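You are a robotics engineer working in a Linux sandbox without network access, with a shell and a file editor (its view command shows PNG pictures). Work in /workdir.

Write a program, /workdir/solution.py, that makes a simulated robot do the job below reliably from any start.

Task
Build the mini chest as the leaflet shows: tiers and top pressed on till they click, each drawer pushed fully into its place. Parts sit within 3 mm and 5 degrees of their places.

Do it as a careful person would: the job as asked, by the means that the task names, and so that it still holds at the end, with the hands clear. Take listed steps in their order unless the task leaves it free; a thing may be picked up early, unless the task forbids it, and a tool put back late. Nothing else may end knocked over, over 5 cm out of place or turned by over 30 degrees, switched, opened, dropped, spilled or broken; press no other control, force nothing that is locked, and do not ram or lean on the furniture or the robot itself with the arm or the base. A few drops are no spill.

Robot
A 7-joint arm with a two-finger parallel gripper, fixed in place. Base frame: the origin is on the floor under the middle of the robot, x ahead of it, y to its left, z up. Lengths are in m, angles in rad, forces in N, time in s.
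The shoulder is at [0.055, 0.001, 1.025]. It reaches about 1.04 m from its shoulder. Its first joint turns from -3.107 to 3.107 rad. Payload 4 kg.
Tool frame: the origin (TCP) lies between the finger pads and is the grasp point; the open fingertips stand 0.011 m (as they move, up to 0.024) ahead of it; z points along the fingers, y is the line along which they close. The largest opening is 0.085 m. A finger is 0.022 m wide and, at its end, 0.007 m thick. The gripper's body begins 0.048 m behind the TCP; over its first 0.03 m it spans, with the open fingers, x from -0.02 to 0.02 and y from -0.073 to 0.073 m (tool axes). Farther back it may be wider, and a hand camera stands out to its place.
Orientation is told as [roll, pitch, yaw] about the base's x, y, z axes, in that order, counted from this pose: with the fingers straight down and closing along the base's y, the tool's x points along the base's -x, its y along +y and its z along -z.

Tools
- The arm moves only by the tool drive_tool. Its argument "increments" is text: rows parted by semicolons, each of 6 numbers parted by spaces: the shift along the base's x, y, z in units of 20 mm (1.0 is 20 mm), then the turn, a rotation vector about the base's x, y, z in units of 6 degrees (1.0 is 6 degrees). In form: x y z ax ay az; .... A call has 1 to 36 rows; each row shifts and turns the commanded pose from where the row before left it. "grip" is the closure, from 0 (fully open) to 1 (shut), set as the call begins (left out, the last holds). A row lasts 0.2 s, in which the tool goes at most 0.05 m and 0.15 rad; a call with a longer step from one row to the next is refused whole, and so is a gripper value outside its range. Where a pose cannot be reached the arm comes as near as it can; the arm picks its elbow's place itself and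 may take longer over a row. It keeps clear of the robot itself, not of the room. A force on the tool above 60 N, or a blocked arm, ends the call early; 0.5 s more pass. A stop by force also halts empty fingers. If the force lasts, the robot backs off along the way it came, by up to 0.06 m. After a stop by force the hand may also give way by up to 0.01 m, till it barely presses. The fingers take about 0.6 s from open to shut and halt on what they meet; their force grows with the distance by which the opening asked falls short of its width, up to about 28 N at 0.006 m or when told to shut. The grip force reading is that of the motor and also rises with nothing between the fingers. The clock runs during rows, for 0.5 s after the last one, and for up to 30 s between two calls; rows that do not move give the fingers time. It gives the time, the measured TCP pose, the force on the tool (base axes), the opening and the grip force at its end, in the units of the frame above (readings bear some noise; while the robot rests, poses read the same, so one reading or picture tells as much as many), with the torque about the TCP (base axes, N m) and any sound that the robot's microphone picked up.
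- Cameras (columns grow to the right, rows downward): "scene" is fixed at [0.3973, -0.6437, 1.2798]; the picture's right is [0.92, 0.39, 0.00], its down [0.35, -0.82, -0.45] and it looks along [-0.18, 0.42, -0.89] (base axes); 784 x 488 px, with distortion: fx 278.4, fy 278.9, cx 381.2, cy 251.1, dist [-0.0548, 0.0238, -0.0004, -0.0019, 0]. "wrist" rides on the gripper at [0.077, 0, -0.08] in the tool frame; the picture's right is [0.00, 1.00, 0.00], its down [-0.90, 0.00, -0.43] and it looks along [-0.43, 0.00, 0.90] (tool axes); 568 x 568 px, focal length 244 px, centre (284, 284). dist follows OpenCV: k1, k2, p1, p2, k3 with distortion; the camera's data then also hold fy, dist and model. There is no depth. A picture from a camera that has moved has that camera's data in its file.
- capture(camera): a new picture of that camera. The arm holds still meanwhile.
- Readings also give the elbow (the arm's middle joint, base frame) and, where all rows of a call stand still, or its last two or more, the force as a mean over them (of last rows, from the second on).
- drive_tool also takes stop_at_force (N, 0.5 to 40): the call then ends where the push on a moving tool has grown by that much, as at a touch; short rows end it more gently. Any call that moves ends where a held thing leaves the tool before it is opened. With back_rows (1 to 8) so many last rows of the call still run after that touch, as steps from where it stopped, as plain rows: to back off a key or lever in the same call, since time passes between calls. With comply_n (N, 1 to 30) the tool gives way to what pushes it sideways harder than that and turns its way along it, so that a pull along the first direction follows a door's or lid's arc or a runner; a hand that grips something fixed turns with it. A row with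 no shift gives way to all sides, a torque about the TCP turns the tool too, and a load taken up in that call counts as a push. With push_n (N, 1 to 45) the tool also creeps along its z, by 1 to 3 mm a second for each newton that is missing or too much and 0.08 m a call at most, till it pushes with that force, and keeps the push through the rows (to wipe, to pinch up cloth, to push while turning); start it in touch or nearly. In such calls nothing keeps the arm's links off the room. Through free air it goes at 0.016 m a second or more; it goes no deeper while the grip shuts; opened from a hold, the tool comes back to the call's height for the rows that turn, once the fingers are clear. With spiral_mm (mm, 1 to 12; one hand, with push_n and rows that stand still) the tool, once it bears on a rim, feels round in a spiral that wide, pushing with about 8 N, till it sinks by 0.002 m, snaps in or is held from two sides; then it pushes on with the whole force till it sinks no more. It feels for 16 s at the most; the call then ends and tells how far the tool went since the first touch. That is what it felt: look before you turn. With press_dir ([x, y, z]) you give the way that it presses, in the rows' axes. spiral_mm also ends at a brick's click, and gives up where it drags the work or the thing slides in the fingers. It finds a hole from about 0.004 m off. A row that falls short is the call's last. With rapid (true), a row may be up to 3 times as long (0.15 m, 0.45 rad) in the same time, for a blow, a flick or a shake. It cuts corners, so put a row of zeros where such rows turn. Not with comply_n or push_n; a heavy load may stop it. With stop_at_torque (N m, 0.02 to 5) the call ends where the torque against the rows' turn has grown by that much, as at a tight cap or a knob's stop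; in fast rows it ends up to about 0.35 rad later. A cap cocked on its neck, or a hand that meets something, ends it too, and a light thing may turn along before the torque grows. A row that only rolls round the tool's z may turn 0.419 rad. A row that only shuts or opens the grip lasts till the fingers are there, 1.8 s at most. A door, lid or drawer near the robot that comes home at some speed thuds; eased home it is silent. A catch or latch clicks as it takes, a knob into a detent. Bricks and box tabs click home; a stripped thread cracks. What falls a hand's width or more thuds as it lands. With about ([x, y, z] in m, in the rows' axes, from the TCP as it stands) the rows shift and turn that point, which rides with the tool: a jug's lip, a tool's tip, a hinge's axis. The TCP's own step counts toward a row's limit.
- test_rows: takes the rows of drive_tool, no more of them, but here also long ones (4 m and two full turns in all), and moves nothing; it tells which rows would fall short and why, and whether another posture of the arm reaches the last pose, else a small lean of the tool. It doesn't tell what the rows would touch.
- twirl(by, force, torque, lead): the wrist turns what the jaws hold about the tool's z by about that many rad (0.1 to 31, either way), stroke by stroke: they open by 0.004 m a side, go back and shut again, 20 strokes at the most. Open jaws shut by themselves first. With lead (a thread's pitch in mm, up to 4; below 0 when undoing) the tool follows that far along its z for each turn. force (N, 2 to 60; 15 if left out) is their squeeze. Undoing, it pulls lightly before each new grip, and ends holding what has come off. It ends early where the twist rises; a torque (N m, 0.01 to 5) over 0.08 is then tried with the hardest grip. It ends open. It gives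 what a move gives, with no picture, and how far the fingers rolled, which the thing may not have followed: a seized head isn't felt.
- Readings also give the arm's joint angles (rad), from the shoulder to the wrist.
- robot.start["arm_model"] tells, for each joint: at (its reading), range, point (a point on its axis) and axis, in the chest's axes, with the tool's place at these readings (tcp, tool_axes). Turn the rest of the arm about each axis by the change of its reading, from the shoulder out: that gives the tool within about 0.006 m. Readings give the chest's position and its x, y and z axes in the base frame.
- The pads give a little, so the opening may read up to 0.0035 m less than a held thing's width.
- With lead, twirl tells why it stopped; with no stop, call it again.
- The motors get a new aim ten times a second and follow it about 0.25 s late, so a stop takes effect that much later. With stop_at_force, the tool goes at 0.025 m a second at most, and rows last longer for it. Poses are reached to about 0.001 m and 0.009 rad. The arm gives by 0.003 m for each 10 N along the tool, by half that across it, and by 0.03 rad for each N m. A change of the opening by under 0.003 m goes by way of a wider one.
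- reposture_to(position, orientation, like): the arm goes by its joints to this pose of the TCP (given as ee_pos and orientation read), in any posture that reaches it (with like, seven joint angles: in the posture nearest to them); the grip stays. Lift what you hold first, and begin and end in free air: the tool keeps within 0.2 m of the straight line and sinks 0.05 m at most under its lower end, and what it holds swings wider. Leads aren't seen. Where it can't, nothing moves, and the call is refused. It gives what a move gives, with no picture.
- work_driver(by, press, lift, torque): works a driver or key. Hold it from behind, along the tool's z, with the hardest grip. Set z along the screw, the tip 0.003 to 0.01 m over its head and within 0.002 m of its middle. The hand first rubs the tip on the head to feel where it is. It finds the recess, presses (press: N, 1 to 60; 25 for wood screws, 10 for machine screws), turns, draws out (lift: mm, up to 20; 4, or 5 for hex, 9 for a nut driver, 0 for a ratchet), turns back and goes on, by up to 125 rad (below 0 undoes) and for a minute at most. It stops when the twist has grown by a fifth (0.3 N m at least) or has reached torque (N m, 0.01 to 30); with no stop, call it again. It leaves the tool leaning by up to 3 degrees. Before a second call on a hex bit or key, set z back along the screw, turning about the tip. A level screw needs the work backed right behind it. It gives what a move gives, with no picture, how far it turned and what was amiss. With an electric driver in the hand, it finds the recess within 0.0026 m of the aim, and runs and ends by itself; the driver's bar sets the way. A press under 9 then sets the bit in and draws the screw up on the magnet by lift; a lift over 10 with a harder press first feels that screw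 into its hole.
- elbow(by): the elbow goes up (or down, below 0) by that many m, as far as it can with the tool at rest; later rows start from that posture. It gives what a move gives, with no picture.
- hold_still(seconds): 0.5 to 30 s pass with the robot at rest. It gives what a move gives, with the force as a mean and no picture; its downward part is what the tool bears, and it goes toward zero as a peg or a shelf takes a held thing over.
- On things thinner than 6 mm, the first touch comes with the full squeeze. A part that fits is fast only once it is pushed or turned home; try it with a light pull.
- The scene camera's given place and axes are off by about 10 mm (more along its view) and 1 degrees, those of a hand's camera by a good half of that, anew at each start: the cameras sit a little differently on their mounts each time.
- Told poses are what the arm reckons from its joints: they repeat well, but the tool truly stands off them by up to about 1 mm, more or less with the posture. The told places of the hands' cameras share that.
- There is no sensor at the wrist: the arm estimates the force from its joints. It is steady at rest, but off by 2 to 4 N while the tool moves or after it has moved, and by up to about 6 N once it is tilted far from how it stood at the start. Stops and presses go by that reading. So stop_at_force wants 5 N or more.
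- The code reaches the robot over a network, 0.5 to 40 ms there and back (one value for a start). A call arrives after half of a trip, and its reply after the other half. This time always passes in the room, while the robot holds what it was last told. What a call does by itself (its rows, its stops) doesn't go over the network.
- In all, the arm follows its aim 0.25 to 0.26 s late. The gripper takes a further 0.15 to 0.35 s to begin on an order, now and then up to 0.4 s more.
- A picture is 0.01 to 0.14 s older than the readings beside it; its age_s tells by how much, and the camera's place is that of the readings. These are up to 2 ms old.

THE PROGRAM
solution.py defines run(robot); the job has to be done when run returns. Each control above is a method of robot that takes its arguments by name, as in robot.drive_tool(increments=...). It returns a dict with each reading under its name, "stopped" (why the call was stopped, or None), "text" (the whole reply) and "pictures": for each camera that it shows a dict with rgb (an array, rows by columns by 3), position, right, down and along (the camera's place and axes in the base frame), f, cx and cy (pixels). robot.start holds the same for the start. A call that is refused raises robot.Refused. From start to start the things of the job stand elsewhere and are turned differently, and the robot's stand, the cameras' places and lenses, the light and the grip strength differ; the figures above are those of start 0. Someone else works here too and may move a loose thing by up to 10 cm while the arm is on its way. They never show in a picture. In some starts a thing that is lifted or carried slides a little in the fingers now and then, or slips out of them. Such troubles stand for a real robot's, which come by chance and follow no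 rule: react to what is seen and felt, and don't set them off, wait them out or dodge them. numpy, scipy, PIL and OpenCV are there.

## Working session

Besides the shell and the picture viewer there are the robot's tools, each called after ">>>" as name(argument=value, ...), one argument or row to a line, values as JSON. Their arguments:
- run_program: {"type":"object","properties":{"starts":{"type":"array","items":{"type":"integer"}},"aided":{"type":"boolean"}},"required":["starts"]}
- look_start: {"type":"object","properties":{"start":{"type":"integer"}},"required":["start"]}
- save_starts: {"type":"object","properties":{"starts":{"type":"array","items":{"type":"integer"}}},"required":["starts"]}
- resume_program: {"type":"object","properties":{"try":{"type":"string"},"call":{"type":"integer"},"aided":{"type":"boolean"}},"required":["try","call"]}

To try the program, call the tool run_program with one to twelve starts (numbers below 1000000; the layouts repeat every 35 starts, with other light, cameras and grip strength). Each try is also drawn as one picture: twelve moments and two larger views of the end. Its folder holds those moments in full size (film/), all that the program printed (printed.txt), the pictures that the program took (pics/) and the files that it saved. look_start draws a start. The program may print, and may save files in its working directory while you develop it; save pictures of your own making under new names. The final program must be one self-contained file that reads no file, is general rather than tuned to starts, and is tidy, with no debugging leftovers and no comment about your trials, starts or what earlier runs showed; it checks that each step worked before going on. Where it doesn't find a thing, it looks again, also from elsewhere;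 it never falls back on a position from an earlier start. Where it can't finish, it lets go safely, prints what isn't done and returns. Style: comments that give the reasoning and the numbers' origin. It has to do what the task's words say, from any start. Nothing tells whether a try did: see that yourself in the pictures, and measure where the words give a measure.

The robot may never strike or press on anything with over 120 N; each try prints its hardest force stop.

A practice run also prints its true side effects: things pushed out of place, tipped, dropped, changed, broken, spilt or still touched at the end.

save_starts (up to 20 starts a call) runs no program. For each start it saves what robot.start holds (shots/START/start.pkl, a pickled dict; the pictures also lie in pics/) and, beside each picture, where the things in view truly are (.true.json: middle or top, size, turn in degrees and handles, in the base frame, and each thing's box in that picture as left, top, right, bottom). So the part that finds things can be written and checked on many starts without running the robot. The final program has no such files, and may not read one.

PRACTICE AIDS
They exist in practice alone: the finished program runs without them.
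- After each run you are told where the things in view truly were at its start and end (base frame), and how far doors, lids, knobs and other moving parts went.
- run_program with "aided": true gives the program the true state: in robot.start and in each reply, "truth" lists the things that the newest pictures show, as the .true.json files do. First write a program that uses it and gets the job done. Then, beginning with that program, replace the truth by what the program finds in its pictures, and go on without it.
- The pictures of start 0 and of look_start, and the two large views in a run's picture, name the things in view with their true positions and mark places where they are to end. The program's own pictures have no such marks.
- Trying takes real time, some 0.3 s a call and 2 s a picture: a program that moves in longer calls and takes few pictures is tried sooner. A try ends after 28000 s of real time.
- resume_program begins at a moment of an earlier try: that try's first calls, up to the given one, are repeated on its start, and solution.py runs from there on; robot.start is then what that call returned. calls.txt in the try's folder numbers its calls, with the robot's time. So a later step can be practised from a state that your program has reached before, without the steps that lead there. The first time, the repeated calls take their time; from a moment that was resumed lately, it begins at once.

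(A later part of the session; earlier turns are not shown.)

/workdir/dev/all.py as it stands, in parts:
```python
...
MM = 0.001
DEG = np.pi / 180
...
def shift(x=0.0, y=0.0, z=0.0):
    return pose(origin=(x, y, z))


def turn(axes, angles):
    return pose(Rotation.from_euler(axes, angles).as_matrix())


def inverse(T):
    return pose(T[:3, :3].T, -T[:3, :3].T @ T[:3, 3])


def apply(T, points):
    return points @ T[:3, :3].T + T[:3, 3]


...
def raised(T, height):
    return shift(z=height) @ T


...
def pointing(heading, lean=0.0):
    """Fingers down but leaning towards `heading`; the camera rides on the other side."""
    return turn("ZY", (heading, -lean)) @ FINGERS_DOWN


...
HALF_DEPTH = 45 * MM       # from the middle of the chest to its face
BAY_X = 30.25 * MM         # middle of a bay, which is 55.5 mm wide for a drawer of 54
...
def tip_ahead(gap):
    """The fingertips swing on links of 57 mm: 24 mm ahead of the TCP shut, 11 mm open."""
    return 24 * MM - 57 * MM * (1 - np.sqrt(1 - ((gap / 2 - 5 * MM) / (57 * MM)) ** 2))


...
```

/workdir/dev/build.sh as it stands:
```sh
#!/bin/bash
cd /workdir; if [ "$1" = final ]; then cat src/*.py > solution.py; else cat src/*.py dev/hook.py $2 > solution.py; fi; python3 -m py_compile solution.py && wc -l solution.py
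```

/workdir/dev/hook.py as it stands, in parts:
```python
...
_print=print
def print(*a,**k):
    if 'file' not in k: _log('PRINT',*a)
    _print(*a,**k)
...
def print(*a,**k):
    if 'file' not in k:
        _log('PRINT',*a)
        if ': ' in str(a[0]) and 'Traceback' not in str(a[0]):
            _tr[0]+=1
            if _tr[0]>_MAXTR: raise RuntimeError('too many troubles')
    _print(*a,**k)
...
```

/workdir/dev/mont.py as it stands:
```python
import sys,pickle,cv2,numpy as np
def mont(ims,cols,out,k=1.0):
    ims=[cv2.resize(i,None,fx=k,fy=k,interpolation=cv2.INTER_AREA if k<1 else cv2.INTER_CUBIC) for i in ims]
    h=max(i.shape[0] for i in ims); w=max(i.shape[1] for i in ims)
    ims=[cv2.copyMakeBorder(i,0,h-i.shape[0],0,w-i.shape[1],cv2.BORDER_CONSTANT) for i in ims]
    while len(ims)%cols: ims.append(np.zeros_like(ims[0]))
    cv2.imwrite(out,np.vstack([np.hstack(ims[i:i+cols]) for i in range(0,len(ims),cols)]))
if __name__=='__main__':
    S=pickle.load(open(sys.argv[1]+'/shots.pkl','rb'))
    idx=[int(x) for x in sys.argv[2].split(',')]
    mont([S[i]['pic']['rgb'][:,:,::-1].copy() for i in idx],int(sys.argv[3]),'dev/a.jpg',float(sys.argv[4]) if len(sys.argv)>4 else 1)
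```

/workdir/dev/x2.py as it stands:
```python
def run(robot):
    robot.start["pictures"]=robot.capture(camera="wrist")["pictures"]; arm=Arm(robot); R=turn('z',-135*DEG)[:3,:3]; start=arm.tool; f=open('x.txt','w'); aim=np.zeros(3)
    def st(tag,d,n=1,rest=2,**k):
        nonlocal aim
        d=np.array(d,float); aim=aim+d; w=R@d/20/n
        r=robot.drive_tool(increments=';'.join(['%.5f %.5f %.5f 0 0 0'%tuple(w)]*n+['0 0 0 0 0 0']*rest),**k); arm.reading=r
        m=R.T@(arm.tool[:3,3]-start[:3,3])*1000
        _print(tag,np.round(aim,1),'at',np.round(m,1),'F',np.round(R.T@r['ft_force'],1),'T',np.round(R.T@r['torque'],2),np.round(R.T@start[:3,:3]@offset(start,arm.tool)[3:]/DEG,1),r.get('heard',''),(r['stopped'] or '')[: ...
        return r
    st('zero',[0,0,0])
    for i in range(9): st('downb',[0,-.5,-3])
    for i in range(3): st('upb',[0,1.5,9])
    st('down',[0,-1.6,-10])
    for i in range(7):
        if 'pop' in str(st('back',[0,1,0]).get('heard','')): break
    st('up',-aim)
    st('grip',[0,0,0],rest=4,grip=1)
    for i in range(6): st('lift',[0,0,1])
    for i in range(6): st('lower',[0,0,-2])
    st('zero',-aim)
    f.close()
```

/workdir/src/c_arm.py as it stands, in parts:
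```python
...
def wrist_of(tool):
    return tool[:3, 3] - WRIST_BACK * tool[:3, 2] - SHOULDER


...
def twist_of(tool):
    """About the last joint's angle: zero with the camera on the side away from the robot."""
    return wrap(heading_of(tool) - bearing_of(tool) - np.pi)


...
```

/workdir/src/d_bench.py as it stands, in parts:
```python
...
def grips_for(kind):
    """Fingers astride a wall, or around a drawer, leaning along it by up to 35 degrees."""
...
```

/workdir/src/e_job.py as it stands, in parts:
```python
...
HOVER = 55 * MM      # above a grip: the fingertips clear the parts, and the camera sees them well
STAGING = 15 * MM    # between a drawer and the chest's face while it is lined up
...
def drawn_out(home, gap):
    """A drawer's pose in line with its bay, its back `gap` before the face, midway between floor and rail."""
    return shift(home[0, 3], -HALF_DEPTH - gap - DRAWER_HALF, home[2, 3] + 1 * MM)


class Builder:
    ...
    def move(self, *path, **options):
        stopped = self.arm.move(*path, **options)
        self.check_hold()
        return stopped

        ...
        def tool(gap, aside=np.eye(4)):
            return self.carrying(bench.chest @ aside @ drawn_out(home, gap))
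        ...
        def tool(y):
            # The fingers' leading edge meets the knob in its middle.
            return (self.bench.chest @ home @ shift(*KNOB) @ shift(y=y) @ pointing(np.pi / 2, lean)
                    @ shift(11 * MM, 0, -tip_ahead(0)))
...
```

```bash
cd /workdir; cat $(ls -d runs/* | tail -1)/x.txt
```

```text
zero [0. 0. 0.] at [0.  0.  0.1] F [ 0.1 -0.8  2.3] T [ 0.18  0.13 -0.06] [0. 0. 0.]  
downb [ 0.  -0.5 -3. ] at [-0.1  0.2 -2.1] F [ 0.4 -0.6  3.9] T [ 0.3   0.17 -0.04] [0. 0. 0.]  
downb [ 0. -1. -6.] at [-0.1  0.3 -2.2] F [ 0.4 -2.1  7.7] T [ 0.3   0.13 -0.02] [ 0.1  0.  -0. ]  
downb [ 0.  -1.5 -9. ] at [-0.1  0.  -2.3] F [ 0.6  0.5 12.3] T [ 0.23  0.24 -0.05] [ 0.3  0.  -0. ]  
downb [  0.  -2. -12.] at [-0.1  0.  -2.4] F [ 1.4  0.1 17.4] T [ 0.04  0.4  -0.1 ] [ 0.4  0.  -0. ]  
downb [  0.   -2.5 -15. ] at [-0.3 -0.1 -2.4] F [ 0.4  0.8 22. ] T [ 0.06  0.25 -0.02] [ 0.6 -0.1 -0.1]  
downb [  0.  -3. -18.] at [-0.4 -0.2 -2.5] F [-0.1 -0.4 26.6] T [ 0.04  0.13 -0.08] [ 0.7 -0.1 -0.1]  
downb [  0.   -3.5 -21. ] at [-0.4 -0.1 -2.6] F [ 0.6 -1.8 30.5] T [ 0.02  0.18 -0.07] [ 0.8 -0.1 -0.1]  
downb [  0.  -4. -24.] at [-0.3 -0.4 -2.7] F [ 1.3 -0.  33.1] T [ 0.04  0.25 -0.07] [ 1.  -0.2 -0.1]  
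downb [  0.   -4.5 -27. ] at [-0.4 -0.4 -2.7] F [ 1.  -1.6 37.6] T [ 0.1   0.16 -0.08] [ 1.  -0.2 -0.1]  
upb [  0.  -3. -18.] at [-0.2 -0.2 -2.5] F [-0.4 -0.8 26.2] T [ 0.11 -0.01 -0.12] [ 0.7 -0.1 -0.1]  
upb [ 0.  -1.5 -9. ] at [-0.  -0.1 -2.3] F [-0.7 -0.4 13.5] T [ 0.33  0.01 -0.13] [ 0.4 -0.  -0.1]  
upb [0. 0. 0.] at [ 0.1 -0.4 -1. ] F [ 0.6 -2.2  1.6] T [ 0.42  0.2  -0.04] [-0.1 -0.  -0. ]  stopped in row 3: the held thing left the tool; the commande
down [  0.   -1.6 -10. ] at [-0.1 -0.2 -2.6] F [ 0.4 -1.6 13.1] T [ 0.13  0.18 -0.18] [ 0.4  0.  -0. ]  
back [  0.   -0.6 -10. ] at [-0.1 -0.2 -2.6] F [ 0.3 -1.6 13.2] T [ 0.13  0.17 -0.17] [ 0.4  0.  -0. ]  
back [  0.    0.4 -10. ] at [-0.1  0.1 -2.6] F [ 0.9 -3.7 14.4] T [-0.04  0.32 -0.07] [ 0.2 -0.1 -0. ]  
back [  0.    1.4 -10. ] at [ 0.1  0.2 -2.6] F [ 0.8 -5.5 14.3] T [-0.06  0.4  -0.12] [ 0.1  0.  -0. ]  
back [  0.    2.4 -10. ] at [-0.2  0.9 -2.4] F [ 1.6 -5.7 15.5] T [-0.16  0.26 -0.12] [-0.  -0.1 -0.1] pop 
up [0. 0. 0.] at [ 0.1 -0.6 -1.5] F [ 0.5 -0.1  0.3] T [ 0.06  0.32 -0.26] [ 0.   0.  -0.1]  
grip [0. 0. 0.] at [ 0.1 -0.6 -1.4] F [0.1 0.6 0.2] T [ 0.04  0.21 -0.15] [ 0.   0.  -0.1]  
lift [0. 0. 1.] at [ 0.1 -0.6 -1.3] F [-0.1  0.9 -1.6] T [-0.03  0.2  -0.11] [ 0.   0.  -0.1]  
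lift [0. 0. 2.] at [-0.  -0.4  0. ] F [-0.1 -0.4 -0.4] T [ 0.15  0.16 -0.13] [-0.1  0.  -0.1]  
lift [0. 0. 3.] at [-0.  -0.4  1.2] F [ 0.4 -0.8 -1.4] T [ 0.24  0.21 -0.09] [-0.1  0.  -0.1]  
lift [0. 0. 4.] at [ 0.1 -0.3  2.4] F [-1.1 -0.6 -1.8] T [ 0.27  0.06 -0.13] [-0.1  0.  -0.1]  
lift [0. 0. 5.] at [ 0.1 -0.4  3.6] F [-0.9 -1.1 -3. ] T [ 0.28 -0.06 -0.22] [-0.1  0.  -0.1]  
lift [0. 0. 6.] at [ 0.3 -0.3  4.5] F [ 0.3 -0.4 -3.6] T [ 0.18  0.15 -0.12] [ 0.   0.  -0.1]  
lower [0. 0. 4.] at [ 0.4 -0.4  2.4] F [-0.3  0.6 -1.9] T [ 0.01  0.06 -0.08] [-0.1  0.  -0.1]  
lower [0. 0. 2.] at [ 0.4 -0.2  0.2] F [-0.3 -0.8 -2.5] T [ 0.25  0.09 -0.08] [-0.1  0.  -0.1]  
lower [0. 0. 0.] at [ 0.3 -0.1 -0.3] F [ 0.2 -1.2  0.1] T [ 0.25  0.09 -0.14] [-0.1  0.  -0.1]  
lower [ 0.  0. -2.] at [ 0.  -0.6 -1.3] F [ 0.8 -0.8  3.4] T [ 0.11  0.18 -0.03] [ 0.   0.  -0.1]  
lower [ 0.  0. -4.] at [-0.1 -0.5 -1.3] F [ 0.4 -1.1  5.8] T [ 0.06  0.11 -0.03] [ 0.   0.  -0.1]  
lower [ 0.  0. -6.] at [-0.1 -0.5 -1.3] F [ 0.4 -1.8  8.5] T [ 0.01  0.08 -0.05] [ 0.   0.  -0.1]  
zero [0. 0. 0.] at [ 0.  -0.6 -1.3] F [0.2 0.1 0.6] T [ 0.06  0.08 -0.11] [ 0.   0.  -0.1]  
```

```bash
cd /workdir; python3 - <<'EOF'
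s=open('dev/x2.py').read()
s=s[:s.index("    st('zero',[0,0,0])")]+'''    def tr():
        r=robot.capture(camera='wrist'); t=r['truth']
        if isinstance(t,dict): t=sum((v['things'] if isinstance(v,dict) else v for v in t.values()),[])
        _print('   ',[(x['name'][:6],x['centre'],x.get('turn')) for x in t if 'little' not in x['name'] and 'board' not in x['name'] and 'leaf' not in x['name']],r.get('heard',''),file=f)
    tr()
    st('down',[0,-1.6,-10])
    for i in range(7):
        if 'pop' in str(st('back',[0,1,0]).get('heard','')): break
    tr()
    st('up',-aim+[0,0,1])
    tr()
    st('grip',[0,0,0],rest=4,grip=1)
    st('lift',[0,0,4]); tr()
    for i in range(4): st('lower',[0,-.5,-5])
    tr()
    st('zero',-aim)
    for d in ([0,-1.5,0],[0,3,0],[0,-1.5,0],[1.5,0,0],[-3,0,0],[1.5,0,0]): st('wiggle',d)
    st('lift',[0,0,10]); tr()
    st('lower',[0,0,-3])
    st('spiral',[0,0,0],rest=4,push_n=12,spiral_mm=3,press_dir=[0,0,-1]); tr()
    f.close()
'''
open('dev/x2.py','w').write(s)
EOF
dev/build.sh dev dev/x2.py; head -c 600 shots/4/pics/000_wrist.true.json
```

```text
1481 solution.py
{"time_s": 0.0, "things": [{"name": "little yellow drawer", "centre": [0.211, -0.741, 0.744], "size": [0.054, 0.096, 0.03], "yaw": 70.0, "tilt": 0, "foot_top_z": [0.729, 0.759], "box": [46, 248, 104, 317]}, {"name": "little white drawer", "centre": [0.362, -0.323, 0.744], "size": [0.054, 0.096, 0.03], "yaw": 112.0, "tilt": 0, "foot_top_z": [0.729, 0.759], "box": [327, 335, 371, 390]}, {"name": "little orange drawer", "centre": [0.629, -0.191, 0.744], "size": [0.054, 0.096, 0.03], "yaw": -45.0, "tilt": 0, "foot_top_z": [0.729, 0.759]}, {"name": "little yellow drawer", "centre": [0.587, -0.097, 
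```

>>> resume_program(
  try="014_start4",
  call=102,
  aided=true,
)

```text
start 4: the program ran to its end; ended at 216 s after 29 calls; force stops 0; side effects: mc top is still touched; picture: runs/018_start4/film.png
truly, at the start (base frame, m): little yellow drawer middle [0.211, -0.741, 0.744], turned 70.0 degrees; little white drawer middle [0.362, -0.323, 0.744], turned 112.0 degrees; little orange drawer middle [0.629, -0.191, 0.744], turned -45.0 degrees; little yellow drawer middle [0.587, -0.097, 0.744], turned -126.0 degrees; little white drawer middle [0.148, -0.52, 0.744], turned -58.0 degrees; little orange drawer middle [0.097, -0.622, 0.744], turned 57.0 degrees; purple drawer tier middle [0.292, -0.444, 0.752], turned -66.0 degrees; teal drawer tier middle [0.743, -0.332, 0.752], turned 124.0 degrees; pink drawer tier middle [0.345, -0.609, 0.752], turned -135.0 degrees; trinket top middle [0.58, -0.375, 0.738], turned -45.0 degrees; blue project board middle [0.414, -0.435, 0.729], turned -135.0 degrees; drawer plinth middle [0.456, -0.477, 0.739], turned -135.0 degrees
truly, at the end (base frame, m): little yellow drawer middle [0.211, -0.741, 0.744], turned 70.0 degrees; little white drawer middle [0.362, -0.323, 0.744], turned 112.0 degrees; little orange drawer middle [0.629, -0.191, 0.744], turned -45.0 degrees; little yellow drawer middle [0.587, -0.097, 0.744], turned -126.0 degrees; little white drawer middle [0.148, -0.52, 0.744], turned -58.0 degrees; little orange drawer middle [0.097, -0.622, 0.744], turned 57.0 degrees; purple drawer tier middle [0.457, -0.478, 0.766], turned -135.0 degrees; teal drawer tier middle [0.457, -0.478, 0.806], turned -135.0 degrees; pink drawer tier middle [0.457, -0.478, 0.846], turned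 -135.0 degrees; trinket top middle [0.457, -0.479, 0.872], turned 45.0 degrees; drawer plinth middle [0.457, -0.478, 0.739], turned -135.0 degrees; blue project board middle [0.414, -0.435, 0.729], turned -135.0 degrees; mini chest leaflet middle [0.615, -0.632, 0.853], turned -137.0 degrees
```

```bash
cd /workdir; cat $(ls -d runs/* | tail -1)/x.txt
```

```text
    [('purple', [0.457, -0.478, 0.766], None), ('teal d', [0.457, -0.478, 0.806], None), ('pink d', [0.457, -0.478, 0.846], None), ('trinke', [0.457, -0.478, 0.872], None), ('drawer', [0.457, -0.478, 0.739], None)] 
down [  0.   -1.6 -10. ] at [-0.  -0.1 -2.4] F [ 1.1  1.  13.1] T [-0.03  0.25  0.08] [ 0.3  0.  -0. ]  
back [  0.   -0.6 -10. ] at [ 0.   0.1 -2.4] F [ 1.3 -2.  13.5] T [0.01 0.26 0.05] [ 0.2  0.  -0. ]  
back [  0.    0.4 -10. ] at [ 0.1  0.3 -2.4] F [ 0.7 -4.9 13.3] T [0.06 0.28 0.04] [0. 0. 0.]  
back [  0.    1.4 -10. ] at [-0.2  0.8 -2.5] F [ 1.7 -4.4 13.9] T [-0.14  0.31  0.04] [0. 0. 0.] pop 
    [('purple', [0.457, -0.478, 0.766], None), ('teal d', [0.457, -0.478, 0.806], None), ('pink d', [0.457, -0.478, 0.846], None), ('trinke', [0.457, -0.478, 0.872], None), ('drawer', [0.457, -0.478, 0.739], None)] 
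up [0. 0. 1.] at [-0.1  1.   0.7] F [1.9 1.5 1.8] T [-0.11  0.51 -0.05] [0. 0. 0.]  
    [('purple', [0.457, -0.478, 0.766], None), ('teal d', [0.457, -0.478, 0.806], None), ('pink d', [0.457, -0.478, 0.846], None), ('trinke', [0.457, -0.478, 0.872], None), ('drawer', [0.457, -0.478, 0.739], None)] 
grip [0. 0. 1.] at [0.  1.  0.8] F [1.2 0.9 2.8] T [-0.1   0.33 -0.04] [0. 0. 0.]  
lift [0. 0. 5.] at [-0.1  1.   3.6] F [ 1.7 -0.7 -2. ] T [ 0.13  0.3  -0.18] [-0.1 -0.  -0. ]  
    [('purple', [0.457, -0.478, 0.769], None), ('teal d', [0.457, -0.478, 0.809], None), ('pink d', [0.457, -0.478, 0.849], None), ('trinke', [0.457, -0.478, 0.875], None), ('drawer', [0.457, -0.478, 0.739], None)] 
lower [ 0.  -0.5  0. ] at [0.3 0.3 0.6] F [1.3 0.4 1.5] T [ 0.1   0.21 -0.12] [-0.   0.  -0.1]  
lower [ 0. -1. -5.] at [0.1 0.3 0.6] F [ 1.5 -0.5  9.2] T [ 0.09  0.11 -0.13] [ 0.1 -0.  -0.1]  
lower [  0.   -1.5 -10. ] at [0.2 0.2 0.5] F [-0.1 -0.3 16.6] T [-0.01 -0.03 -0.14] [ 0.2 -0.1 -0.1]  
lower [  0.  -2. -15.] at [0.1 0.3 0.4] F [ 0.1 -3.3 23.5] T [ 0.16  0.04 -0.09] [ 0.5 -0.1 -0.1]  
    [('purple', [0.457, -0.478, 0.766], None), ('teal d', [0.457, -0.478, 0.806], None), ('pink d', [0.457, -0.478, 0.846], None), ('trinke', [0.457, -0.478, 0.872], None), ('drawer', [0.457, -0.478, 0.739], None)] 
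zero [0. 0. 0.] at [0.1 0.6 0.6] F [ 0.5 -1.5  3.1] T [ 0.63  0.11 -0.11] [ 0.4 -0.  -0.1]  
wiggle [ 0.  -1.5  0. ] at [ 0.2 -0.4  0.5] F [0.1 1.  2.5] T [ 0.6   0.21 -0.15] [ 0.5 -0.  -0.1]  
wiggle [0.  1.5 0. ] at [0.1 0.7 0.8] F [ 0.1 -1.8  3.4] T [ 0.25  0.21 -0.11] [0.1 0.  0. ]  
wiggle [0. 0. 0.] at [0.1 0.  0.6] F [ 1.1 -0.3  4. ] T [0.23 0.33 0.01] [ 0.3  0.  -0. ]  
wiggle [1.5 0.  0. ] at [0.4 0.  0.6] F [-0.  -0.1  3.9] T [ 0.21  0.35 -0.04] [0.3 0.1 0. ]  
wiggle [-1.5  0.   0. ] at [ 0.1 -0.1  0.5] F [ 2.6 -0.1  4.5] T [ 0.23  0.26 -0.05] [ 0.3 -0.  -0.1]  
wiggle [0. 0. 0.] at [ 0.2 -0.1  0.6] F [ 2.  -0.4  2.9] T [ 0.31  0.41 -0.17] [ 0.3  0.  -0. ]  
lift [ 0.  0. 10.] at [0.8 0.1 9.3] F [ 0.3  1.  -4.4] T [-0.09  0.02 -0.09] [-0.1 -0.  -0. ]  
    [('purple', [0.455, -0.477, 0.775], None), ('teal d', [0.456, -0.477, 0.815], None), ('pink d', [0.456, -0.478, 0.855], None), ('trinke', [0.456, -0.478, 0.881], None), ('drawer', [0.456, -0.477, 0.739], None)] 
lower [0. 0. 7.] at [0.4 0.1 5.9] F [-0.5  0.9 -1. ] T [-0.06  0.04  0.05] [-0.1 -0.  -0. ]  
spiral [0. 0. 7.] at [1.  0.8 0.2] F [-1.7 -2.7  6.7] T [0.18 0.45 0.12] [ 0.2  0.2 -0.7]  
    [('purple', [0.457, -0.478, 0.766], None), ('teal d', [0.457, -0.478, 0.806], None), ('pink d', [0.457, -0.478, 0.846], None), ('trinke', [0.457, -0.479, 0.872], None), ('drawer', [0.457, -0.478, 0.739], None)] 
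```

```bash
cd /workdir; python3 - <<'EOF'
s=open('dev/x2.py').read()
s=s[:s.index("    def tr():")]+'''    for i in range(18): st('first',[0,-.15*(i>6),-1])
    for i in range(7):
        if 'pop' in str(st('back',[0,1,0]).get('heard','')): break
    st('up',-aim+[0,0,-4])
    st('up',[0,0,6])
    st('up',[0,0,-2])
    for i in range(22): st('second',[0,-.15*(i>6),-1])
    st('up',-aim+[0,0,-6])
    st('open',[0,0,0],rest=4,grip=.8)
    f.close()
'''
open('dev/x2.py','w').write(s)
EOF
dev/build.sh dev dev/x2.py; grep -n -B3 -A1 SNAP runs/014_start3/log.txt | tail -5 | cut -c1-200
```

```text
1470 solution.py
315- 311.6 view 31
316- 311.6     held q 0.57 vis 0.77 (0.1 -0.3 0.5 | -0.2 0.1 0.0) in chest (-30.8 -81.3 58.0 | 0.6 0.1 0.1)
317- 311.6     chest q 0.47 vis 0.08 (0.2 2.0 1.1 | 0.3 0.3 -0.3)
318: 314.4   move 1 {'stop_at_force': 9, 'step': 0.005} at [-30.4 -64.6  87.1] err [ 0.  -0.3 -0.5] F [-0.2  2.2 -2.1] gap 0.0538 q7 -2.393 elb 1.337 SNAP  5.8s
319- 316.1   move 1 {'opening': 0.067, 'rest': 3} at [-30.4 -64.6  87.1] err [ 0.  -0.2 -0.2] F [-1.1  1.8 -2.1] gap 0.0675 q7 -2.393 elb 1.337   2.2s
```

>>> resume_program(
  try="014_start4",
  call=100,
)

```text
start 4: the program ran to its end; ended at 225 s after 49 calls; force stops 0; side effects: none; picture: runs/019_start4/film.png
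truly, at the start (base frame, m): little yellow drawer middle [0.211, -0.741, 0.744], turned 70.0 degrees; little white drawer middle [0.362, -0.323, 0.744], turned 112.0 degrees; little orange drawer middle [0.629, -0.191, 0.744], turned -45.0 degrees; little yellow drawer middle [0.587, -0.097, 0.744], turned -126.0 degrees; little white drawer middle [0.148, -0.52, 0.744], turned -58.0 degrees; little orange drawer middle [0.097, -0.622, 0.744], turned 57.0 degrees; purple drawer tier middle [0.292, -0.444, 0.752], turned -66.0 degrees; teal drawer tier middle [0.743, -0.332, 0.752], turned 124.0 degrees; pink drawer tier middle [0.345, -0.609, 0.752], turned -135.0 degrees; trinket top middle [0.58, -0.375, 0.738], turned -45.0 degrees; blue project board middle [0.414, -0.435, 0.729], turned -135.0 degrees; drawer plinth middle [0.456, -0.477, 0.739], turned -135.0 degrees
truly, at the end (base frame, m): little yellow drawer middle [0.211, -0.741, 0.744], turned 70.0 degrees; little white drawer middle [0.362, -0.323, 0.744], turned 112.0 degrees; little orange drawer middle [0.629, -0.191, 0.744], turned -45.0 degrees; little yellow drawer middle [0.587, -0.097, 0.744], turned -126.0 degrees; little white drawer middle [0.148, -0.52, 0.744], turned -58.0 degrees; little orange drawer middle [0.097, -0.622, 0.744], turned 57.0 degrees; purple drawer tier middle [0.457, -0.477, 0.767], turned -135.0 degrees; teal drawer tier middle [0.457, -0.477, 0.807], turned -135.0 degrees; pink drawer tier middle [0.457, -0.477, 0.847], turned -135.0 degrees; trinket top middle [0.457, -0.477, 0.873], turned 45.0 degrees; drawer plinth middle [0.456, -0.477, 0.739], turned -135.0 degrees; blue project board middle [0.414, -0.435, 0.729], turned -135.0 degrees; mini chest leaflet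 middle [0.615, -0.632, 0.853], turned -137.0 degrees
```

```bash
cd /workdir; cat $(ls -d runs/* | tail -1)/x.txt | sed 's/ T \[[^]]*\]//'
```

```text
first [ 0.  0. -1.] at [ 0.1 -0.  -1.1] F [ 0.4 -2.5  2. ] [0. 0. 0.]  
first [ 0.  0. -2.] at [ 0.1 -0.  -1.3] F [ 0.3 -2.3  2.8] [0. 0. 0.]  
first [ 0.  0. -3.] at [-0.  -0.1 -3.1] F [-1.2  0.4  1.5] [0. 0. 0.]  
first [ 0.  0. -4.] at [ 0.1 -0.2 -4.2] F [1.3 0.2 1.8] [0. 0. 0.]  
first [ 0.  0. -5.] at [ 0.1 -0.1 -5.4] F [ 0.8 -0.1  3. ] [0. 0. 0.]  
first [ 0.  0. -6.] at [ 0.1 -0.1 -5.5] F [0.8 0.5 2.1] [0. 0. 0.]  
first [ 0.  0. -7.] at [ 0.   0.  -6.4] F [ 0.6 -0.4  2.3] [0. 0. 0.]  
first [ 0.  -0.2 -8. ] at [ 0.   0.  -6.5] F [ 1.1 -0.1  4.2] [0. 0. 0.]  
first [ 0.  -0.3 -9. ] at [ 0.1  0.3 -7.6] F [2.  1.1 5.4] [0. 0. 0.] snap 
first [  0.   -0.4 -10. ] at [ 0.1  0.3 -7.6] F [1.6 0.8 7.1] [0. 0. 0.]  
first [  0.   -0.6 -11. ] at [ 0.1  0.3 -7.6] F [1.1 0.2 8.5] [0. 0. 0.]  
first [  0.   -0.8 -12. ] at [ 0.1  0.2 -7.6] F [2.3 1.1 9.4] [ 0.1 -0.1 -0. ]  
first [  0.   -0.9 -13. ] at [ 0.   0.1 -7.6] F [ 2.1  1.3 10.3] [ 0.1 -0.1 -0. ]  
first [  0.  -1. -14.] at [ 0.1 -0.  -7.6] F [ 0.8  1.8 11.7] [ 0.1 -0.1 -0. ]  
first [  0.   -1.2 -15. ] at [ 0.1  0.1 -7.7] F [ 0.8  0.3 13.4] [ 0.1 -0.1 -0. ]  
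first [  0.   -1.3 -16. ] at [ 0.1 -0.1 -7.7] F [ 0.5  0.8 14.3] [ 0.2 -0.1 -0. ]  
first [  0.   -1.5 -17. ] at [ 0.1 -0.1 -7.7] F [ 0.5  0.2 15.7] [ 0.2 -0.1 -0. ]  
first [  0.   -1.6 -18. ] at [ 0.1 -0.1 -7.7] F [ 0.4  0.2 17.1] [ 0.2 -0.1 -0. ]  
back [  0.   -0.6 -18. ] at [ 0.1  0.2 -7.7] F [ 1.3 -3.2 16.8] [ 0.1 -0.1 -0. ]  
back [  0.    0.4 -18. ] at [ 0.1  0.4 -7.7] F [ 1.4 -3.7 17.3] [ 0.1 -0.1 -0. ]  
back [  0.    1.4 -18. ] at [ 0.1  0.6 -7.8] F [ 1.4 -6.4 16.5] [ 0.  -0.1 -0.1] pop 
up [ 0.  0. -4.] at [ 0.2  0.2 -5. ] F [ 2.4 -0.1 -0.3] [-0.1 -0.  -0.1]  
up [0. 0. 2.] at [0.2 0.1 1.3] F [ 0.5 -0.2 -3.2] [-0.1 -0.  -0.1]  
up [0. 0. 0.] at [ 0.4  0.1 -0.4] F [ 0.3  1.1 -3.1] [-0.1 -0.  -0.1]  
second [ 0.  0. -1.] at [ 0.2  0.2 -1.5] F [-1.   2.  -1.4] [-0.1 -0.  -0.1]  
second [ 0.  0. -2.] at [ 0.4  0.2 -2.7] F [-0.2  0.2 -2.8] [-0.1 -0.  -0.1]  
second [ 0.  0. -3.] at [ 0.5  0.2 -3.6] F [-0.1  0.4 -1.5] [-0.   0.  -0.1]  
second [ 0.  0. -4.] at [ 0.2  0.2 -4.6] F [ 0.6 -0.6 -0.1] [-0.   0.  -0.1]  
second [ 0.  0. -5.] at [ 0.4  0.3 -5.8] F [-0.6 -0.1 -0.2] [-0.   0.  -0.1]  
second [ 0.  0. -6.] at [ 0.4  0.1 -6. ] F [-1.1 -1.1 -0.5] [-0.   0.  -0.1]  
second [ 0.  0. -7.] at [ 0.4  0.3 -6.2] F [-0.2 -1.2  0.8] [-0.   0.  -0.1]  
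second [ 0.  -0.2 -8. ] at [ 0.6  0.6 -7. ] F [1.1 0.6 1.8] [-0.1  0.1  0. ]  
second [ 0.  -0.3 -9. ] at [ 0.4 -0.2 -7.5] F [ 1.1 -1.2  4.2] [-0.   0.1  0. ]  
second [  0.   -0.4 -10. ] at [ 0.4 -0.2 -7.5] F [ 0.8 -1.6  5.1] [-0.   0.1  0. ]  
second [  0.   -0.6 -11. ] at [ 0.3 -0.1 -7.6] F [ 1.  -1.8  6.8] [-0.   0.1  0. ]  
second [  0.   -0.8 -12. ] at [ 0.4 -0.1 -7.6] F [ 1.  -1.8  8.2] [-0.   0.1  0. ]  
second [  0.   -0.9 -13. ] at [ 0.3 -0.3 -7.6] F [0.1 0.8 8.4] [ 0.1  0.1 -0.1]  
second [  0.  -1. -14.] at [ 0.2 -0.2 -7.6] F [ 0.7 -0.7  9.6] [ 0.1  0.1 -0.2]  
second [  0.   -1.2 -15. ] at [ 0.3 -0.3 -7.6] F [ 0.4  0.4 10.4] [ 0.1  0.1 -0.1]  
second [  0.   -1.3 -16. ] at [ 0.3 -0.3 -7.6] F [ 0.6  0.4 12. ] [ 0.1  0.1 -0.1]  
second [  0.   -1.5 -17. ] at [ 0.2 -0.4 -7.6] F [ 0.8 -0.  13.7] [ 0.1  0.1 -0.1]  
second [  0.   -1.6 -18. ] at [ 0.2 -0.4 -7.6] F [ 1.2  0.1 14.8] [ 0.1  0.1 -0.1]  
second [  0.   -1.8 -19. ] at [ 0.2 -0.4 -7.6] F [ 1.3 -0.4 16.6] [ 0.1  0.1 -0.1]  
second [  0.   -1.9 -20. ] at [ 0.2 -0.4 -7.6] F [ 1.3 -0.8 18.4] [ 0.1  0.1 -0.1]  
second [  0.   -2.1 -21. ] at [ 0.2 -0.2 -7.7] F [ 1.2 -1.3 20.1] [ 0.2  0.1 -0.1]  
second [  0.   -2.2 -22. ] at [ 0.2 -0.2 -7.7] F [ 1.1 -2.1 21.8] [ 0.2  0.1 -0.1]  
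up [ 0.  0. -6.] at [ 0.1 -0.  -7.1] F [ 1.3 -0.4 -1.4] [-0.2  0.2 -0.1]  
open [ 0.  0. -6.] at [-0.1  0.1 -6. ] F [ 0.8 -1.  -0.3] [-0.2  0.2 -0.1]  
```

```bash
cd /workdir; python3 - <<'EOF'
s=open('dev/x2.py').read()
s=s[:s.index("    for i in range(18): st('first'")]+'''    C=shift(.4566,-.4778,.7285)@turn('z',-135*DEG)
    def mv(tag,*p,**k):
        arm.heard=''; s=arm.move(*p,**k); r=arm.reading
        _print(tag,'at',np.round(apply(inverse(C),arm.tool[:3,3])*1000,1),'err',np.round(R.T@(arm.tool[:3,3]-p[-1][:3,3])*1000,1),'F',np.round(R.T@r['ft_force'],1),arm.heard.upper(),s,file=f); f.flush()
    def tr():
        t=robot.capture(camera='wrist')['truth']
        if isinstance(t,dict): t=sum((v['things'] if isinstance(v,dict) else v for v in t.values()),[])
        _print('   ',[(x['name'][:6],x['centre'][2]) for x in t if 'tier' in x['name']],file=f)
    def pop():
        nonlocal aim
        aim=np.zeros(3)
        st('down',[0,-1.6,-10])
        for i in range(7):
            if 'pop' in str(st('back',[0,1,0]).get('heard','')): break
        st('up',-aim+[0,0,1])
    def touch(rows):
        arm.aim=arm.tool
        def T(y,z): return C@shift(-63*MM,-HALF_DEPTH+y*MM,z*MM)@pointing(np.pi/2,35*DEG)@shift(11*MM,0,-tip_ahead(0))
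        mv('up',raised(arm.tool,.05)); tr(); up=arm.tool
        mv('over',T(-30,200),opening=0)
        for row in rows:
            z=38+40*row
            mv('near',T(-20,z)); mv('near',T(-4,z))
            for y,dz in ((-1,0),(1,0),(2,0),(2,-2),(2,-4),(3,-6),(3,-8)): mv('touch%d'%row,T(y,z+dz))
            mv('off',T(-20,z))
        tr(); mv('over',T(-30,200)); mv('back',up,opening=.018); mv('back',start); mv('back',start)
    pop(); touch([0])
    pop()
    st('grip',[0,0,0],rest=4,grip=1); st('lift',[0,0,7]); st('lift',[0,0,-7]); st('open',[0,0,0],rest=4,grip=.8)
    touch([0,1])
    f.close()
'''
open('dev/x2.py','w').write(s)
EOF
dev/build.sh dev dev/x2.py
```

```text
1491 solution.py
```

>>> resume_program(
  try="014_start4",
  call=102,
  aided=true,
)

```text
start 4: the program crashed; ended at 182 s after 7 calls; force stops 0; side effects: none; picture: runs/020_start4/film.png
truly, at the start (base frame, m): little yellow drawer middle [0.211, -0.741, 0.744], turned 70.0 degrees; little white drawer middle [0.362, -0.323, 0.744], turned 112.0 degrees; little orange drawer middle [0.629, -0.191, 0.744], turned -45.0 degrees; little yellow drawer middle [0.587, -0.097, 0.744], turned -126.0 degrees; little white drawer middle [0.148, -0.52, 0.744], turned -58.0 degrees; little orange drawer middle [0.097, -0.622, 0.744], turned 57.0 degrees; purple drawer tier middle [0.292, -0.444, 0.752], turned -66.0 degrees; teal drawer tier middle [0.743, -0.332, 0.752], turned 124.0 degrees; pink drawer tier middle [0.345, -0.609, 0.752], turned -135.0 degrees; trinket top middle [0.58, -0.375, 0.738], turned -45.0 degrees; blue project board middle [0.414, -0.435, 0.729], turned -135.0 degrees; drawer plinth middle [0.456, -0.477, 0.739], turned -135.0 degrees
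truly, at the end (base frame, m): little yellow drawer middle [0.211, -0.741, 0.744], turned 70.0 degrees; little white drawer middle [0.362, -0.323, 0.744], turned 112.0 degrees; little orange drawer middle [0.629, -0.191, 0.744], turned -45.0 degrees; little yellow drawer middle [0.587, -0.097, 0.744], turned -126.0 degrees; little white drawer middle [0.148, -0.52, 0.744], turned -58.0 degrees; little orange drawer middle [0.097, -0.622, 0.744], turned 57.0 degrees; purple drawer tier middle [0.457, -0.478, 0.766], turned -135.0 degrees; teal drawer tier middle [0.457, -0.478, 0.806], turned -135.0 degrees; pink drawer tier middle [0.457, -0.478, 0.846], turned -135.0 degrees; trinket top middle [0.457, -0.478, 0.872], turned 45.0 degrees; drawer plinth middle [0.457, -0.478, 0.739], turned -135.0 degrees; blue project board middle [0.414, -0.435, 0.729], turned -135.0 degrees; mini chest leaflet middle [0.615, -0.632, 0.853], turned -137.0 degrees
Traceback (most recent call last):
  File "solution.py", line 1487, in run
    pop(); touch([0])
           ~~~~~^^^^^
  File "solution.py", line 1479, in touch
    mv('up',raised(arm.tool,.05)); tr(); up=arm.tool
    ~~^^^^^^^^^^^^^^^^^^^^^^^^^^^
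  File "solution.py", line 1463, in mv
    arm.heard=''; s=arm.move(*p,**k); r=arm.reading
                    ~~~~~~~~^^^^^^^^
  File "solution.py", line 1408, in _m
    b=_B[0]; ref=b.bench.jig[:3,:3] if b.bench else np.eye(3)
                                       ^^^^^^^
AttributeError: 'NoneType' object has no attribute 'bench'
```

```bash
cd /workdir; cat $(ls -d runs/* | tail -1)/x.txt | sed 's/ T \[[^]]*\]//; s/ None$//'
```

```text
down [  0.   -1.6 -10. ] at [-0.  -0.1 -2.4] F [ 1.   0.8 13.9] [ 0.4 -0.  -0.1]  
back [  0.   -0.6 -10. ] at [ 0.   0.1 -2.4] F [ 1.  -1.8 13.3] [ 0.2 -0.  -0.1]  
back [  0.    0.4 -10. ] at [ 0.1  0.4 -2.4] F [ 0.4 -4.9 13.2] [0. 0. 0.]  
back [  0.    1.4 -10. ] at [-0.2  0.8 -2.5] F [ 1.8 -4.8 13.3] [0. 0. 0.] pop 
up [0. 0. 1.] at [-0.1  1.1  0.6] F [2.1 1.3 1.5] [0. 0. 0.]  
```

```bash
cd /workdir; sed -i 's/^def run(robot):/def run(robot):\n    Arm.move=_mv/' dev/x2.py; dev/build.sh dev dev/x2.py
```

```text
1492 solution.py
```

>>> resume_program(
  try="014_start4",
  call=102,
  aided=true,
)

```text
start 4: the program ran to its end; ended at 240 s after 62 calls; force stops 0; side effects: none; picture: runs/021_start4/film.png
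truly, at the start (base frame, m): little yellow drawer middle [0.211, -0.741, 0.744], turned 70.0 degrees; little white drawer middle [0.362, -0.323, 0.744], turned 112.0 degrees; little orange drawer middle [0.629, -0.191, 0.744], turned -45.0 degrees; little yellow drawer middle [0.587, -0.097, 0.744], turned -126.0 degrees; little white drawer middle [0.148, -0.52, 0.744], turned -58.0 degrees; little orange drawer middle [0.097, -0.622, 0.744], turned 57.0 degrees; purple drawer tier middle [0.292, -0.444, 0.752], turned -66.0 degrees; teal drawer tier middle [0.743, -0.332, 0.752], turned 124.0 degrees; pink drawer tier middle [0.345, -0.609, 0.752], turned -135.0 degrees; trinket top middle [0.58, -0.375, 0.738], turned -45.0 degrees; blue project board middle [0.414, -0.435, 0.729], turned -135.0 degrees; drawer plinth middle [0.456, -0.477, 0.739], turned -135.0 degrees
truly, at the end (base frame, m): little yellow drawer middle [0.211, -0.742, 0.744], turned 70.0 degrees; little white drawer middle [0.362, -0.323, 0.744], turned 112.0 degrees; little orange drawer middle [0.629, -0.191, 0.744], turned -45.0 degrees; little yellow drawer middle [0.587, -0.097, 0.744], turned -126.0 degrees; little white drawer middle [0.148, -0.521, 0.744], turned -58.0 degrees; little orange drawer middle [0.097, -0.623, 0.744], turned 57.0 degrees; purple drawer tier middle [0.456, -0.478, 0.766], turned -135.0 degrees; teal drawer tier middle [0.456, -0.478, 0.806], turned -135.0 degrees; pink drawer tier middle [0.456, -0.478, 0.846], turned -135.0 degrees; trinket top middle [0.456, -0.478, 0.872], turned 45.0 degrees; drawer plinth middle [0.457, -0.478, 0.739], turned -135.0 degrees; blue project board middle [0.414, -0.435, 0.729], turned -135.0 degrees; mini chest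 leaflet middle [0.615, -0.632, 0.853], turned -137.0 degrees
```

```bash
cd /workdir; cat $(ls -d runs/* | tail -1)/x.txt | sed 's/ T \[[^]]*\]//; s/ None$//' | grep -v -E "^(near|over|back at)"
```

```text
down [  0.   -1.6 -10. ] at [-0.  -0.1 -2.4] F [ 1.   0.8 13.9] [ 0.4 -0.  -0.1]  
back [  0.   -0.6 -10. ] at [ 0.   0.1 -2.4] F [ 1.  -1.8 13.3] [ 0.2 -0.  -0.1]  
back [  0.    0.4 -10. ] at [ 0.1  0.4 -2.4] F [ 0.4 -4.9 13.2] [0. 0. 0.]  
back [  0.    1.4 -10. ] at [-0.2  0.8 -2.5] F [ 1.8 -4.8 13.3] [0. 0. 0.] pop 
up [0. 0. 1.] at [-0.1  1.1  0.6] F [2.1 1.3 1.5] [0. 0. 0.]  
up at [ -0.1   2.3 214.6] err [-0.1 -0.5  0. ] F [ 0.1 -0.8  2.6] 
    [('purple', 0.766), ('teal d', 0.806), ('pink d', 0.846)]
touch0 at [-63.  -68.5  51.5] err [-0.   0.1  0.3] F [ 0.1 -1.5  2.5] 
touch0 at [-62.7 -67.5  50.8] err [ 0.3 -0.9 -0.4] F [ 0.6 -4.3  2. ] SNAP
touch0 at [-63.2 -67.3  50.8] err [-0.2 -1.7 -0.4] F [ 2.3 -9.3  3.6] 
touch0 at [-63.1 -67.4  50.6] err [-0.1 -1.7  1.4] F [ 1.4 -8.5  5.8] 
touch0 at [-63.4 -67.5  49.7] err [-0.4 -1.9  2.5] F [  0.9 -11.8   9.9] 
touch0 at [-63.4 -67.2  45.2] err [-0.4 -2.5  0. ] F [  2.1 -17.5  13.9] 
touch0 at [-63.2 -66.9  44.9] err [-0.2 -2.2  1.7] F [  2.7 -20.5  16.9] 
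off at [-62.  -78.4  46.8] err [ 1.   9.2 -4.4] F [1.9 0.1 1.3] 
    [('purple', 0.766), ('teal d', 0.806), ('pink d', 0.846)]
down [  0.   -1.6 -10. ] at [-0.5 -0.1 -2.4] F [ 0.   0.3 11.8] [ 0.3  0.1 -0.1]  
back [  0.   -0.6 -10. ] at [-0.4  0.1 -2.5] F [-0.  -1.6 12.7] [0.2 0.2 0. ]  
back [  0.    0.4 -10. ] at [-0.6  0.3 -2.5] F [-0.1 -2.8 12.6] [0.1 0.1 0. ]  
back [  0.    1.4 -10. ] at [-0.4  0.5 -2.5] F [-1.3 -4.6 12.1] [-0.1  0.2 -0.1]  
back [  0.    2.4 -10. ] at [-0.2  1.6 -2.4] F [-0.4 -5.3 12.1] [-0.1  0.2  0.1] pop 
up [0. 0. 1.] at [-0.6  0.2  1.3] F [ 1.2 -0.8  0.8] [-0.   0.2  0. ]  
grip [0. 0. 1.] at [-0.5  0.2  1.2] F [ 0.2 -1.6  0.1] [-0.   0.2  0. ]  
lift [0. 0. 8.] at [ 0.2 -0.1  7.3] F [ 2.2 -0.2 -2.9] [-0.1  0.2  0. ]  
lift [0. 0. 1.] at [-0.1  0.1  1.2] F [ 0.2 -1.3  1. ] [-0.1  0.2  0. ]  
open [0. 0. 1.] at [-0.1  0.1  1.1] F [-0.3  0.   1.2] [-0.1  0.2  0. ]  
up at [ -0.3   2.  215.4] err [-0.2  0.2  0.3] F [ 2.1 -1.2 -1.5] 
    [('purple', 0.766), ('teal d', 0.806), ('pink d', 0.846)]
touch0 at [-62.9 -68.8  51.4] err [ 0.1 -0.2  0.2] F [ 2.1 -2.1  3.2] 
touch0 at [-63.  -67.2  51.1] err [-0.  -0.6 -0.1] F [ 0.7 -5.9  3.6] 
touch0 at [-62.9 -67.2  51.2] err [ 0.1 -1.5  0. ] F [ 1.1 -7.4  4. ] 
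touch0 at [-63.  -67.1  50.9] err [-0.  -1.5  1.7] F [ 0.7 -9.1  6.5] SNAP
touch0 at [-63.6 -67.   48. ] err [-0.6 -1.4  0.8] F [ 1.3 -9.8  6.6] 
touch0 at [-63.4 -67.2  45.8] err [-0.4 -2.5  0.6] F [  2.4 -13.    7. ] 
touch0 at [-63.4 -67.   44.9] err [-0.4 -2.3  1.7] F [  2.3 -18.6  11.6] 
off at [-61.2 -80.   47.4] err [ 1.8  7.7 -3.8] F [-0.7 -1.6  1. ] 
touch1 at [-63.7 -68.8  92.1] err [-0.7 -0.2  0.9] F [ 1.3 -2.8  1.4] 
touch1 at [-63.4 -67.3  91.3] err [-0.4 -0.7  0.1] F [-1.1 -4.7  1.2] 
touch1 at [-63.1 -67.3  91.2] err [-0.1 -1.7  0. ] F [-1.3 -6.4  2.2] 
touch1 at [-63.  -67.1  90.3] err [-0.  -1.5  1.1] F [-0.1 -7.4  4.1] 
touch1 at [-63.1 -66.8  87.7] err [-0.1 -1.2  0.5] F [ 0.9 -8.1  6.4] POP
touch1 at [-63.  -67.   86.8] err [-0.  -2.3  1.6] F [  0.8 -13.2  10.1] 
touch1 at [-63.5 -66.6  84.3] err [-0.5 -2.   1.1] F [  1.3 -17.8  12.6] 
off at [-62.2 -82.7  87.5] err [ 0.8  5.  -3.7] F [0.1 0.4 2.6] 
    [('purple', 0.766), ('teal d', 0.806), ('pink d', 0.846)]
```

```bash
cd /workdir; f(){ sed -n $2p runs/014_start$1/log.txt | cut -c1-200 | sed 's/press_dir.: .0, 0, -1.//; s/{[^}]*}//' ; echo; }; grep -n -E "STEP|TAKE|PUT|PRINT" runs/014_start2/log.txt | sed -n 11,32p | cut -c1-150; grep -n -E "STEP|TAKE|PUT|PRINT" runs/014_start5/log.txt | sed -n 12,24p | cut -c1-150
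```

```text
204: 165.9 STEP left drawer of row 1 cpu 19 wall 306
207: 165.9 TAKE yellow drawer (-334.3 -219.5 -0.2 | 1.4 17.8 -87.2) grip w 54 lean 25 final True
214: 176.3 PRINT left drawer of row 1: the fingers met something on the way to the yellow drawer
217: 176.3 TAKE yellow drawer (-335.5 -219.2 0.6 | 0.3 17.9 -88.0) grip w 54 lean 30 final True
222: 178.3 PRINT left drawer of row 1: the yellow drawer lies otherwise than it seemed
225: 178.3 TAKE yellow drawer (-333.3 -216.0 0.5 | -0.1 0.1 -94.1) grip w 54 lean 30 final True
260: 214.8 PRINT yellow drawer out 0.8
261: 214.8 STEP right drawer of row 1 cpu 21 wall 397
264: 214.8 TAKE white drawer (312.7 -79.7 0.2 | -0.0 0.0 -102.4) grip w 54 lean 30 final True
299: 255.2 PRINT white drawer out 0.3
300: 255.2 STEP left drawer of row 2 cpu 23 wall 472
318: 255.2 TAKE orange drawer (-307.8 -88.5 0.3 | -0.1 -0.0 111.1) grip w 54 lean 0 final False
326: 267.5 PUT orange drawer (-300.0 -82.0 0.0 | 0.0 0.0 120.0)
352: 275.5 TAKE orange drawer (-300.0 -82.0 0.0 | 0.0 0.0 120.0) grip w 54 lean 0 final False
361: 284.7 PUT orange drawer (-300.0 -82.0 0.0 | 0.0 0.0 120.0)
387: 292.1 TAKE orange drawer (-300.0 -82.0 0.0 | 0.0 0.0 120.0) grip w 54 lean 0 final False
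395: 301.2 PUT orange drawer (-300.0 -82.0 0.0 | 0.0 0.0 120.0)
404: 308.2 PRINT left drawer of row 2: the orange drawer cannot be taken so that it can be built in
422: 308.2 TAKE orange drawer (-300.0 -82.0 0.0 | 0.0 0.0 120.0) grip w 54 lean 0 final False
431: 317.4 PUT orange drawer (-300.0 -82.0 0.0 | 0.0 0.0 120.0)
457: 324.6 TAKE orange drawer (-300.0 -82.0 0.0 | 0.0 0.0 120.0) grip w 54 lean 0 final False
466: 333.8 PUT orange drawer (-300.0 -82.0 0.0 | 0.0 0.0 120.0)
203: 192.4 STEP look at the chest cpu 18 wall 338
209: 194.9 STEP left drawer of row 1 cpu 18 wall 342
211: 194.9 TAKE yellow drawer (-13.5 -158.1 0.5 | -0.0 -0.0 -161.6) grip w 54 lean 0 final False
218: 208.2 PUT yellow drawer (150.0 -148.0 0.0 | 0.0 0.0 180.0)
230: 216.2 TAKE yellow drawer (150.0 -148.0 0.0 | 0.0 0.0 180.0) grip w 54 lean 25 final True
262: 256.5 PRINT yellow drawer out 0.1
263: 256.5 STEP right drawer of row 1 cpu 21 wall 453
280: 256.5 TAKE white drawer (-240.5 -166.8 0.2 | -0.0 0.0 114.1) grip w 54 lean 0 final False
288: 268.3 PUT white drawer (-240.0 -170.0 0.0 | 0.0 0.0 120.0)
313: 275.2 TAKE white drawer (-240.0 -170.0 0.0 | 0.0 0.0 120.0) grip w 54 lean 0 final False
321: 284.4 PUT white drawer (-240.0 -170.0 0.0 | 0.0 0.0 120.0)
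346: 291.8 TAKE white drawer (-240.0 -170.0 0.0 | 0.0 0.0 120.0) grip w 54 lean 0 final False
354: 301.0 PUT white drawer (-240.0 -170.0 0.0 | 0.0 0.0 120.0)
```

```bash
cd /workdir; f(){ sed -n $2p runs/014_start$1/log.txt | cut -c1-190 | sed 's/press_dir.: .0, 0, -1.//; s/{[^}]*}//' ; echo; }; f 2 204,232; f 2 294,320 | grep -v meas | uniq -c -f1 | head -14; python3 - <<'EOF'
exec(open('/workdir/dev/util.py').read())
for s,jig,P in ((2,shift(.5272,-.4774,.7282)@turn('z',-134.8*DEG),shift(-.3,-.082)@turn('z',120*DEG)),(5,shift(.3865,-.4061,.7297)@turn('z',-134.9*DEG),shift(-.24,-.17)@turn('z',120*DEG))):
    for g in grips_for('drawer'):
        if g.final:
            T=jig@P@g.pose; H=jig@drawn_out(shift(-BAY_X,0,.057),STAGING)@g.pose
            print(s,round(g.lean/DEG),round(twist_of(T)/DEG),round(np.linalg.norm(wrist_of(T)),3),round(np.linalg.norm(wrist_of(raised(T,HOVER))),3),'at chest',round(twist_of(H)/DEG),round(np.linalg.norm(wrist_of(H)),3))
EOF
```

```text
 165.9 STEP left drawer of row 1 cpu 19 wall 306
 165.9   test True 0.6s
 165.9   test True 0.3s
 165.9 TAKE yellow drawer (-334.3 -219.5 -0.2 | 1.4 17.8 -87.2) grip w 54 lean 25 final True
 171.3   move 19  at [-367.1 -229.    80.2] err [ 0.7  0.5 -0.3] F [1.6 1.8 3.9] gap 0.0847 q7 0.405 elb 1.2577   4.7s
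 171.3 view 18
 171.3     meas yellow drawer q 0.75 vis 1.00 fill 0.96 (-335.5 -219.2 0.6 | 0.3 17.9 -88.0) 
 172.9   move 1  at [-368.5 -228.9   67. ] err [ 0.1  0.  -0. ] F [0.8 1.6 2.6] gap 0.0668 q7 0.384 elb 1.254   1.5s
 175.2   move 1  at [-369.1 -226.4   38.7] err [-0.5  2.5 11.7] F [1.8 1.8 4.7] gap 0.0672 q7 0.349 elb 1.2368  stopped in row 2: the force on the tool changed by as much
 176.3   move 1  at [-369.1 -226.9   77.8] err [-0.  -0.4 -0.9] F [2.7 3.5 1.5] gap 0.0672 q7 0.386 elb 1.2599   2.2s
 176.3 PRINT left drawer of row 1: the fingers met something on the way to the yellow drawer
 176.3   test True 0.3s
 176.3   test True 0.2s
 176.3 TAKE yellow drawer (-335.5 -219.2 0.6 | 0.3 17.9 -88.0) grip w 54 lean 30 final True
 178.3   move 5  at [-369.8 -229.    81.4] err [ 0.4 -0.1 -0.7] F [1.7 3.4 3.4] gap 0.0847 q7 0.401 elb 1.239   2.0s
 178.3 view 19
 178.3     meas yellow drawer q 0.50 vis 1.00 fill 0.94 (-332.8 -216.2 0.0 | 0.3 -1.0 88.0) 
 178.3     meas yellow drawer q 0.64 vis 1.00 fill 0.93 (-333.3 -216.0 0.5 | -0.1 0.1 -94.1) 
 178.3 PRINT left drawer of row 1: the yellow drawer lies otherwise than it seemed
 178.3   test True 0.5s
 178.3   test True 0.2s
 178.3 TAKE yellow drawer (-333.3 -216.0 0.5 | -0.1 0.1 -94.1) grip w 54 lean 30 final True
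 181.3   move 8  at [-367.7 -213.9   82.9] err [ 0.3 -0.3 -0.7] F [0.9 1.7 3.6] gap 0.0847 q7 0.661 elb 1.1769   2.2s
 181.3 view 20
 181.3     meas yellow drawer q 0.75 vis 1.00 fill 0.95 (-333.6 -216.4 0.4 | -0.1 -0.0 -94.2) 
 182.8   move 1  at [-368.2 -213.6   68.6] err [-0.   0.3  0.2] F [2.1 3.3 2.5] gap 0.0668 q7 0.656 elb 1.166   1.9s
 185.2   move 1  at [-368.4 -214.1   28.6] err [-0.1 -0.2  0.2] F [2.6 2.5 2.7] gap 0.0672 q7 0.635 elb 1.1461   2.8s
 187.1   move 1  at [-368.4 -214.1   28.7] err [-0.1 -0.1  0.2] F [2.2 2.9 2.2] gap 0.0539 q7 0.634 elb 1.1461   4.8s
 187.1   test True 0.4s

      1  255.2     chest q 0.54 vis 0.95 (0.2 1.9 1.0 | 0.0 0.0 0.0)
      1  255.2 PRINT white drawer out 0.3
      1  255.2 STEP left drawer of row 2 cpu 23 wall 472
      1  255.2   test True 0.7s
      1  255.2   test False 0.8s
      1  255.2   test True 0.2s
      1  255.2   test False 0.8s
      1  255.2   test True 0.2s
      1  255.2   test False 0.8s
      1  255.2   test True 0.2s
      1  255.2   test False 0.8s
      1  255.2   test True 0.2s
      1  255.2   test False 0.9s
      1  255.2   test False 1.3s
2 10 -79 0.67 0.676 at chest 177 0.497
2 15 -77 0.676 0.68 at chest 177 0.469
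2 20 -75 0.682 0.686 at chest 177 0.44
2 25 -73 0.689 0.692 at chest 177 0.412
2 30 -71 0.697 0.699 at chest 176 0.385
5 10 -76 0.411 0.42 at chest -176 0.352
5 15 -72 0.418 0.426 at chest -176 0.323
5 20 -69 0.427 0.434 at chest -175 0.295
5 25 -66 0.437 0.442 at chest -175 0.266
5 30 -63 0.448 0.451 at chest -174 0.239
```

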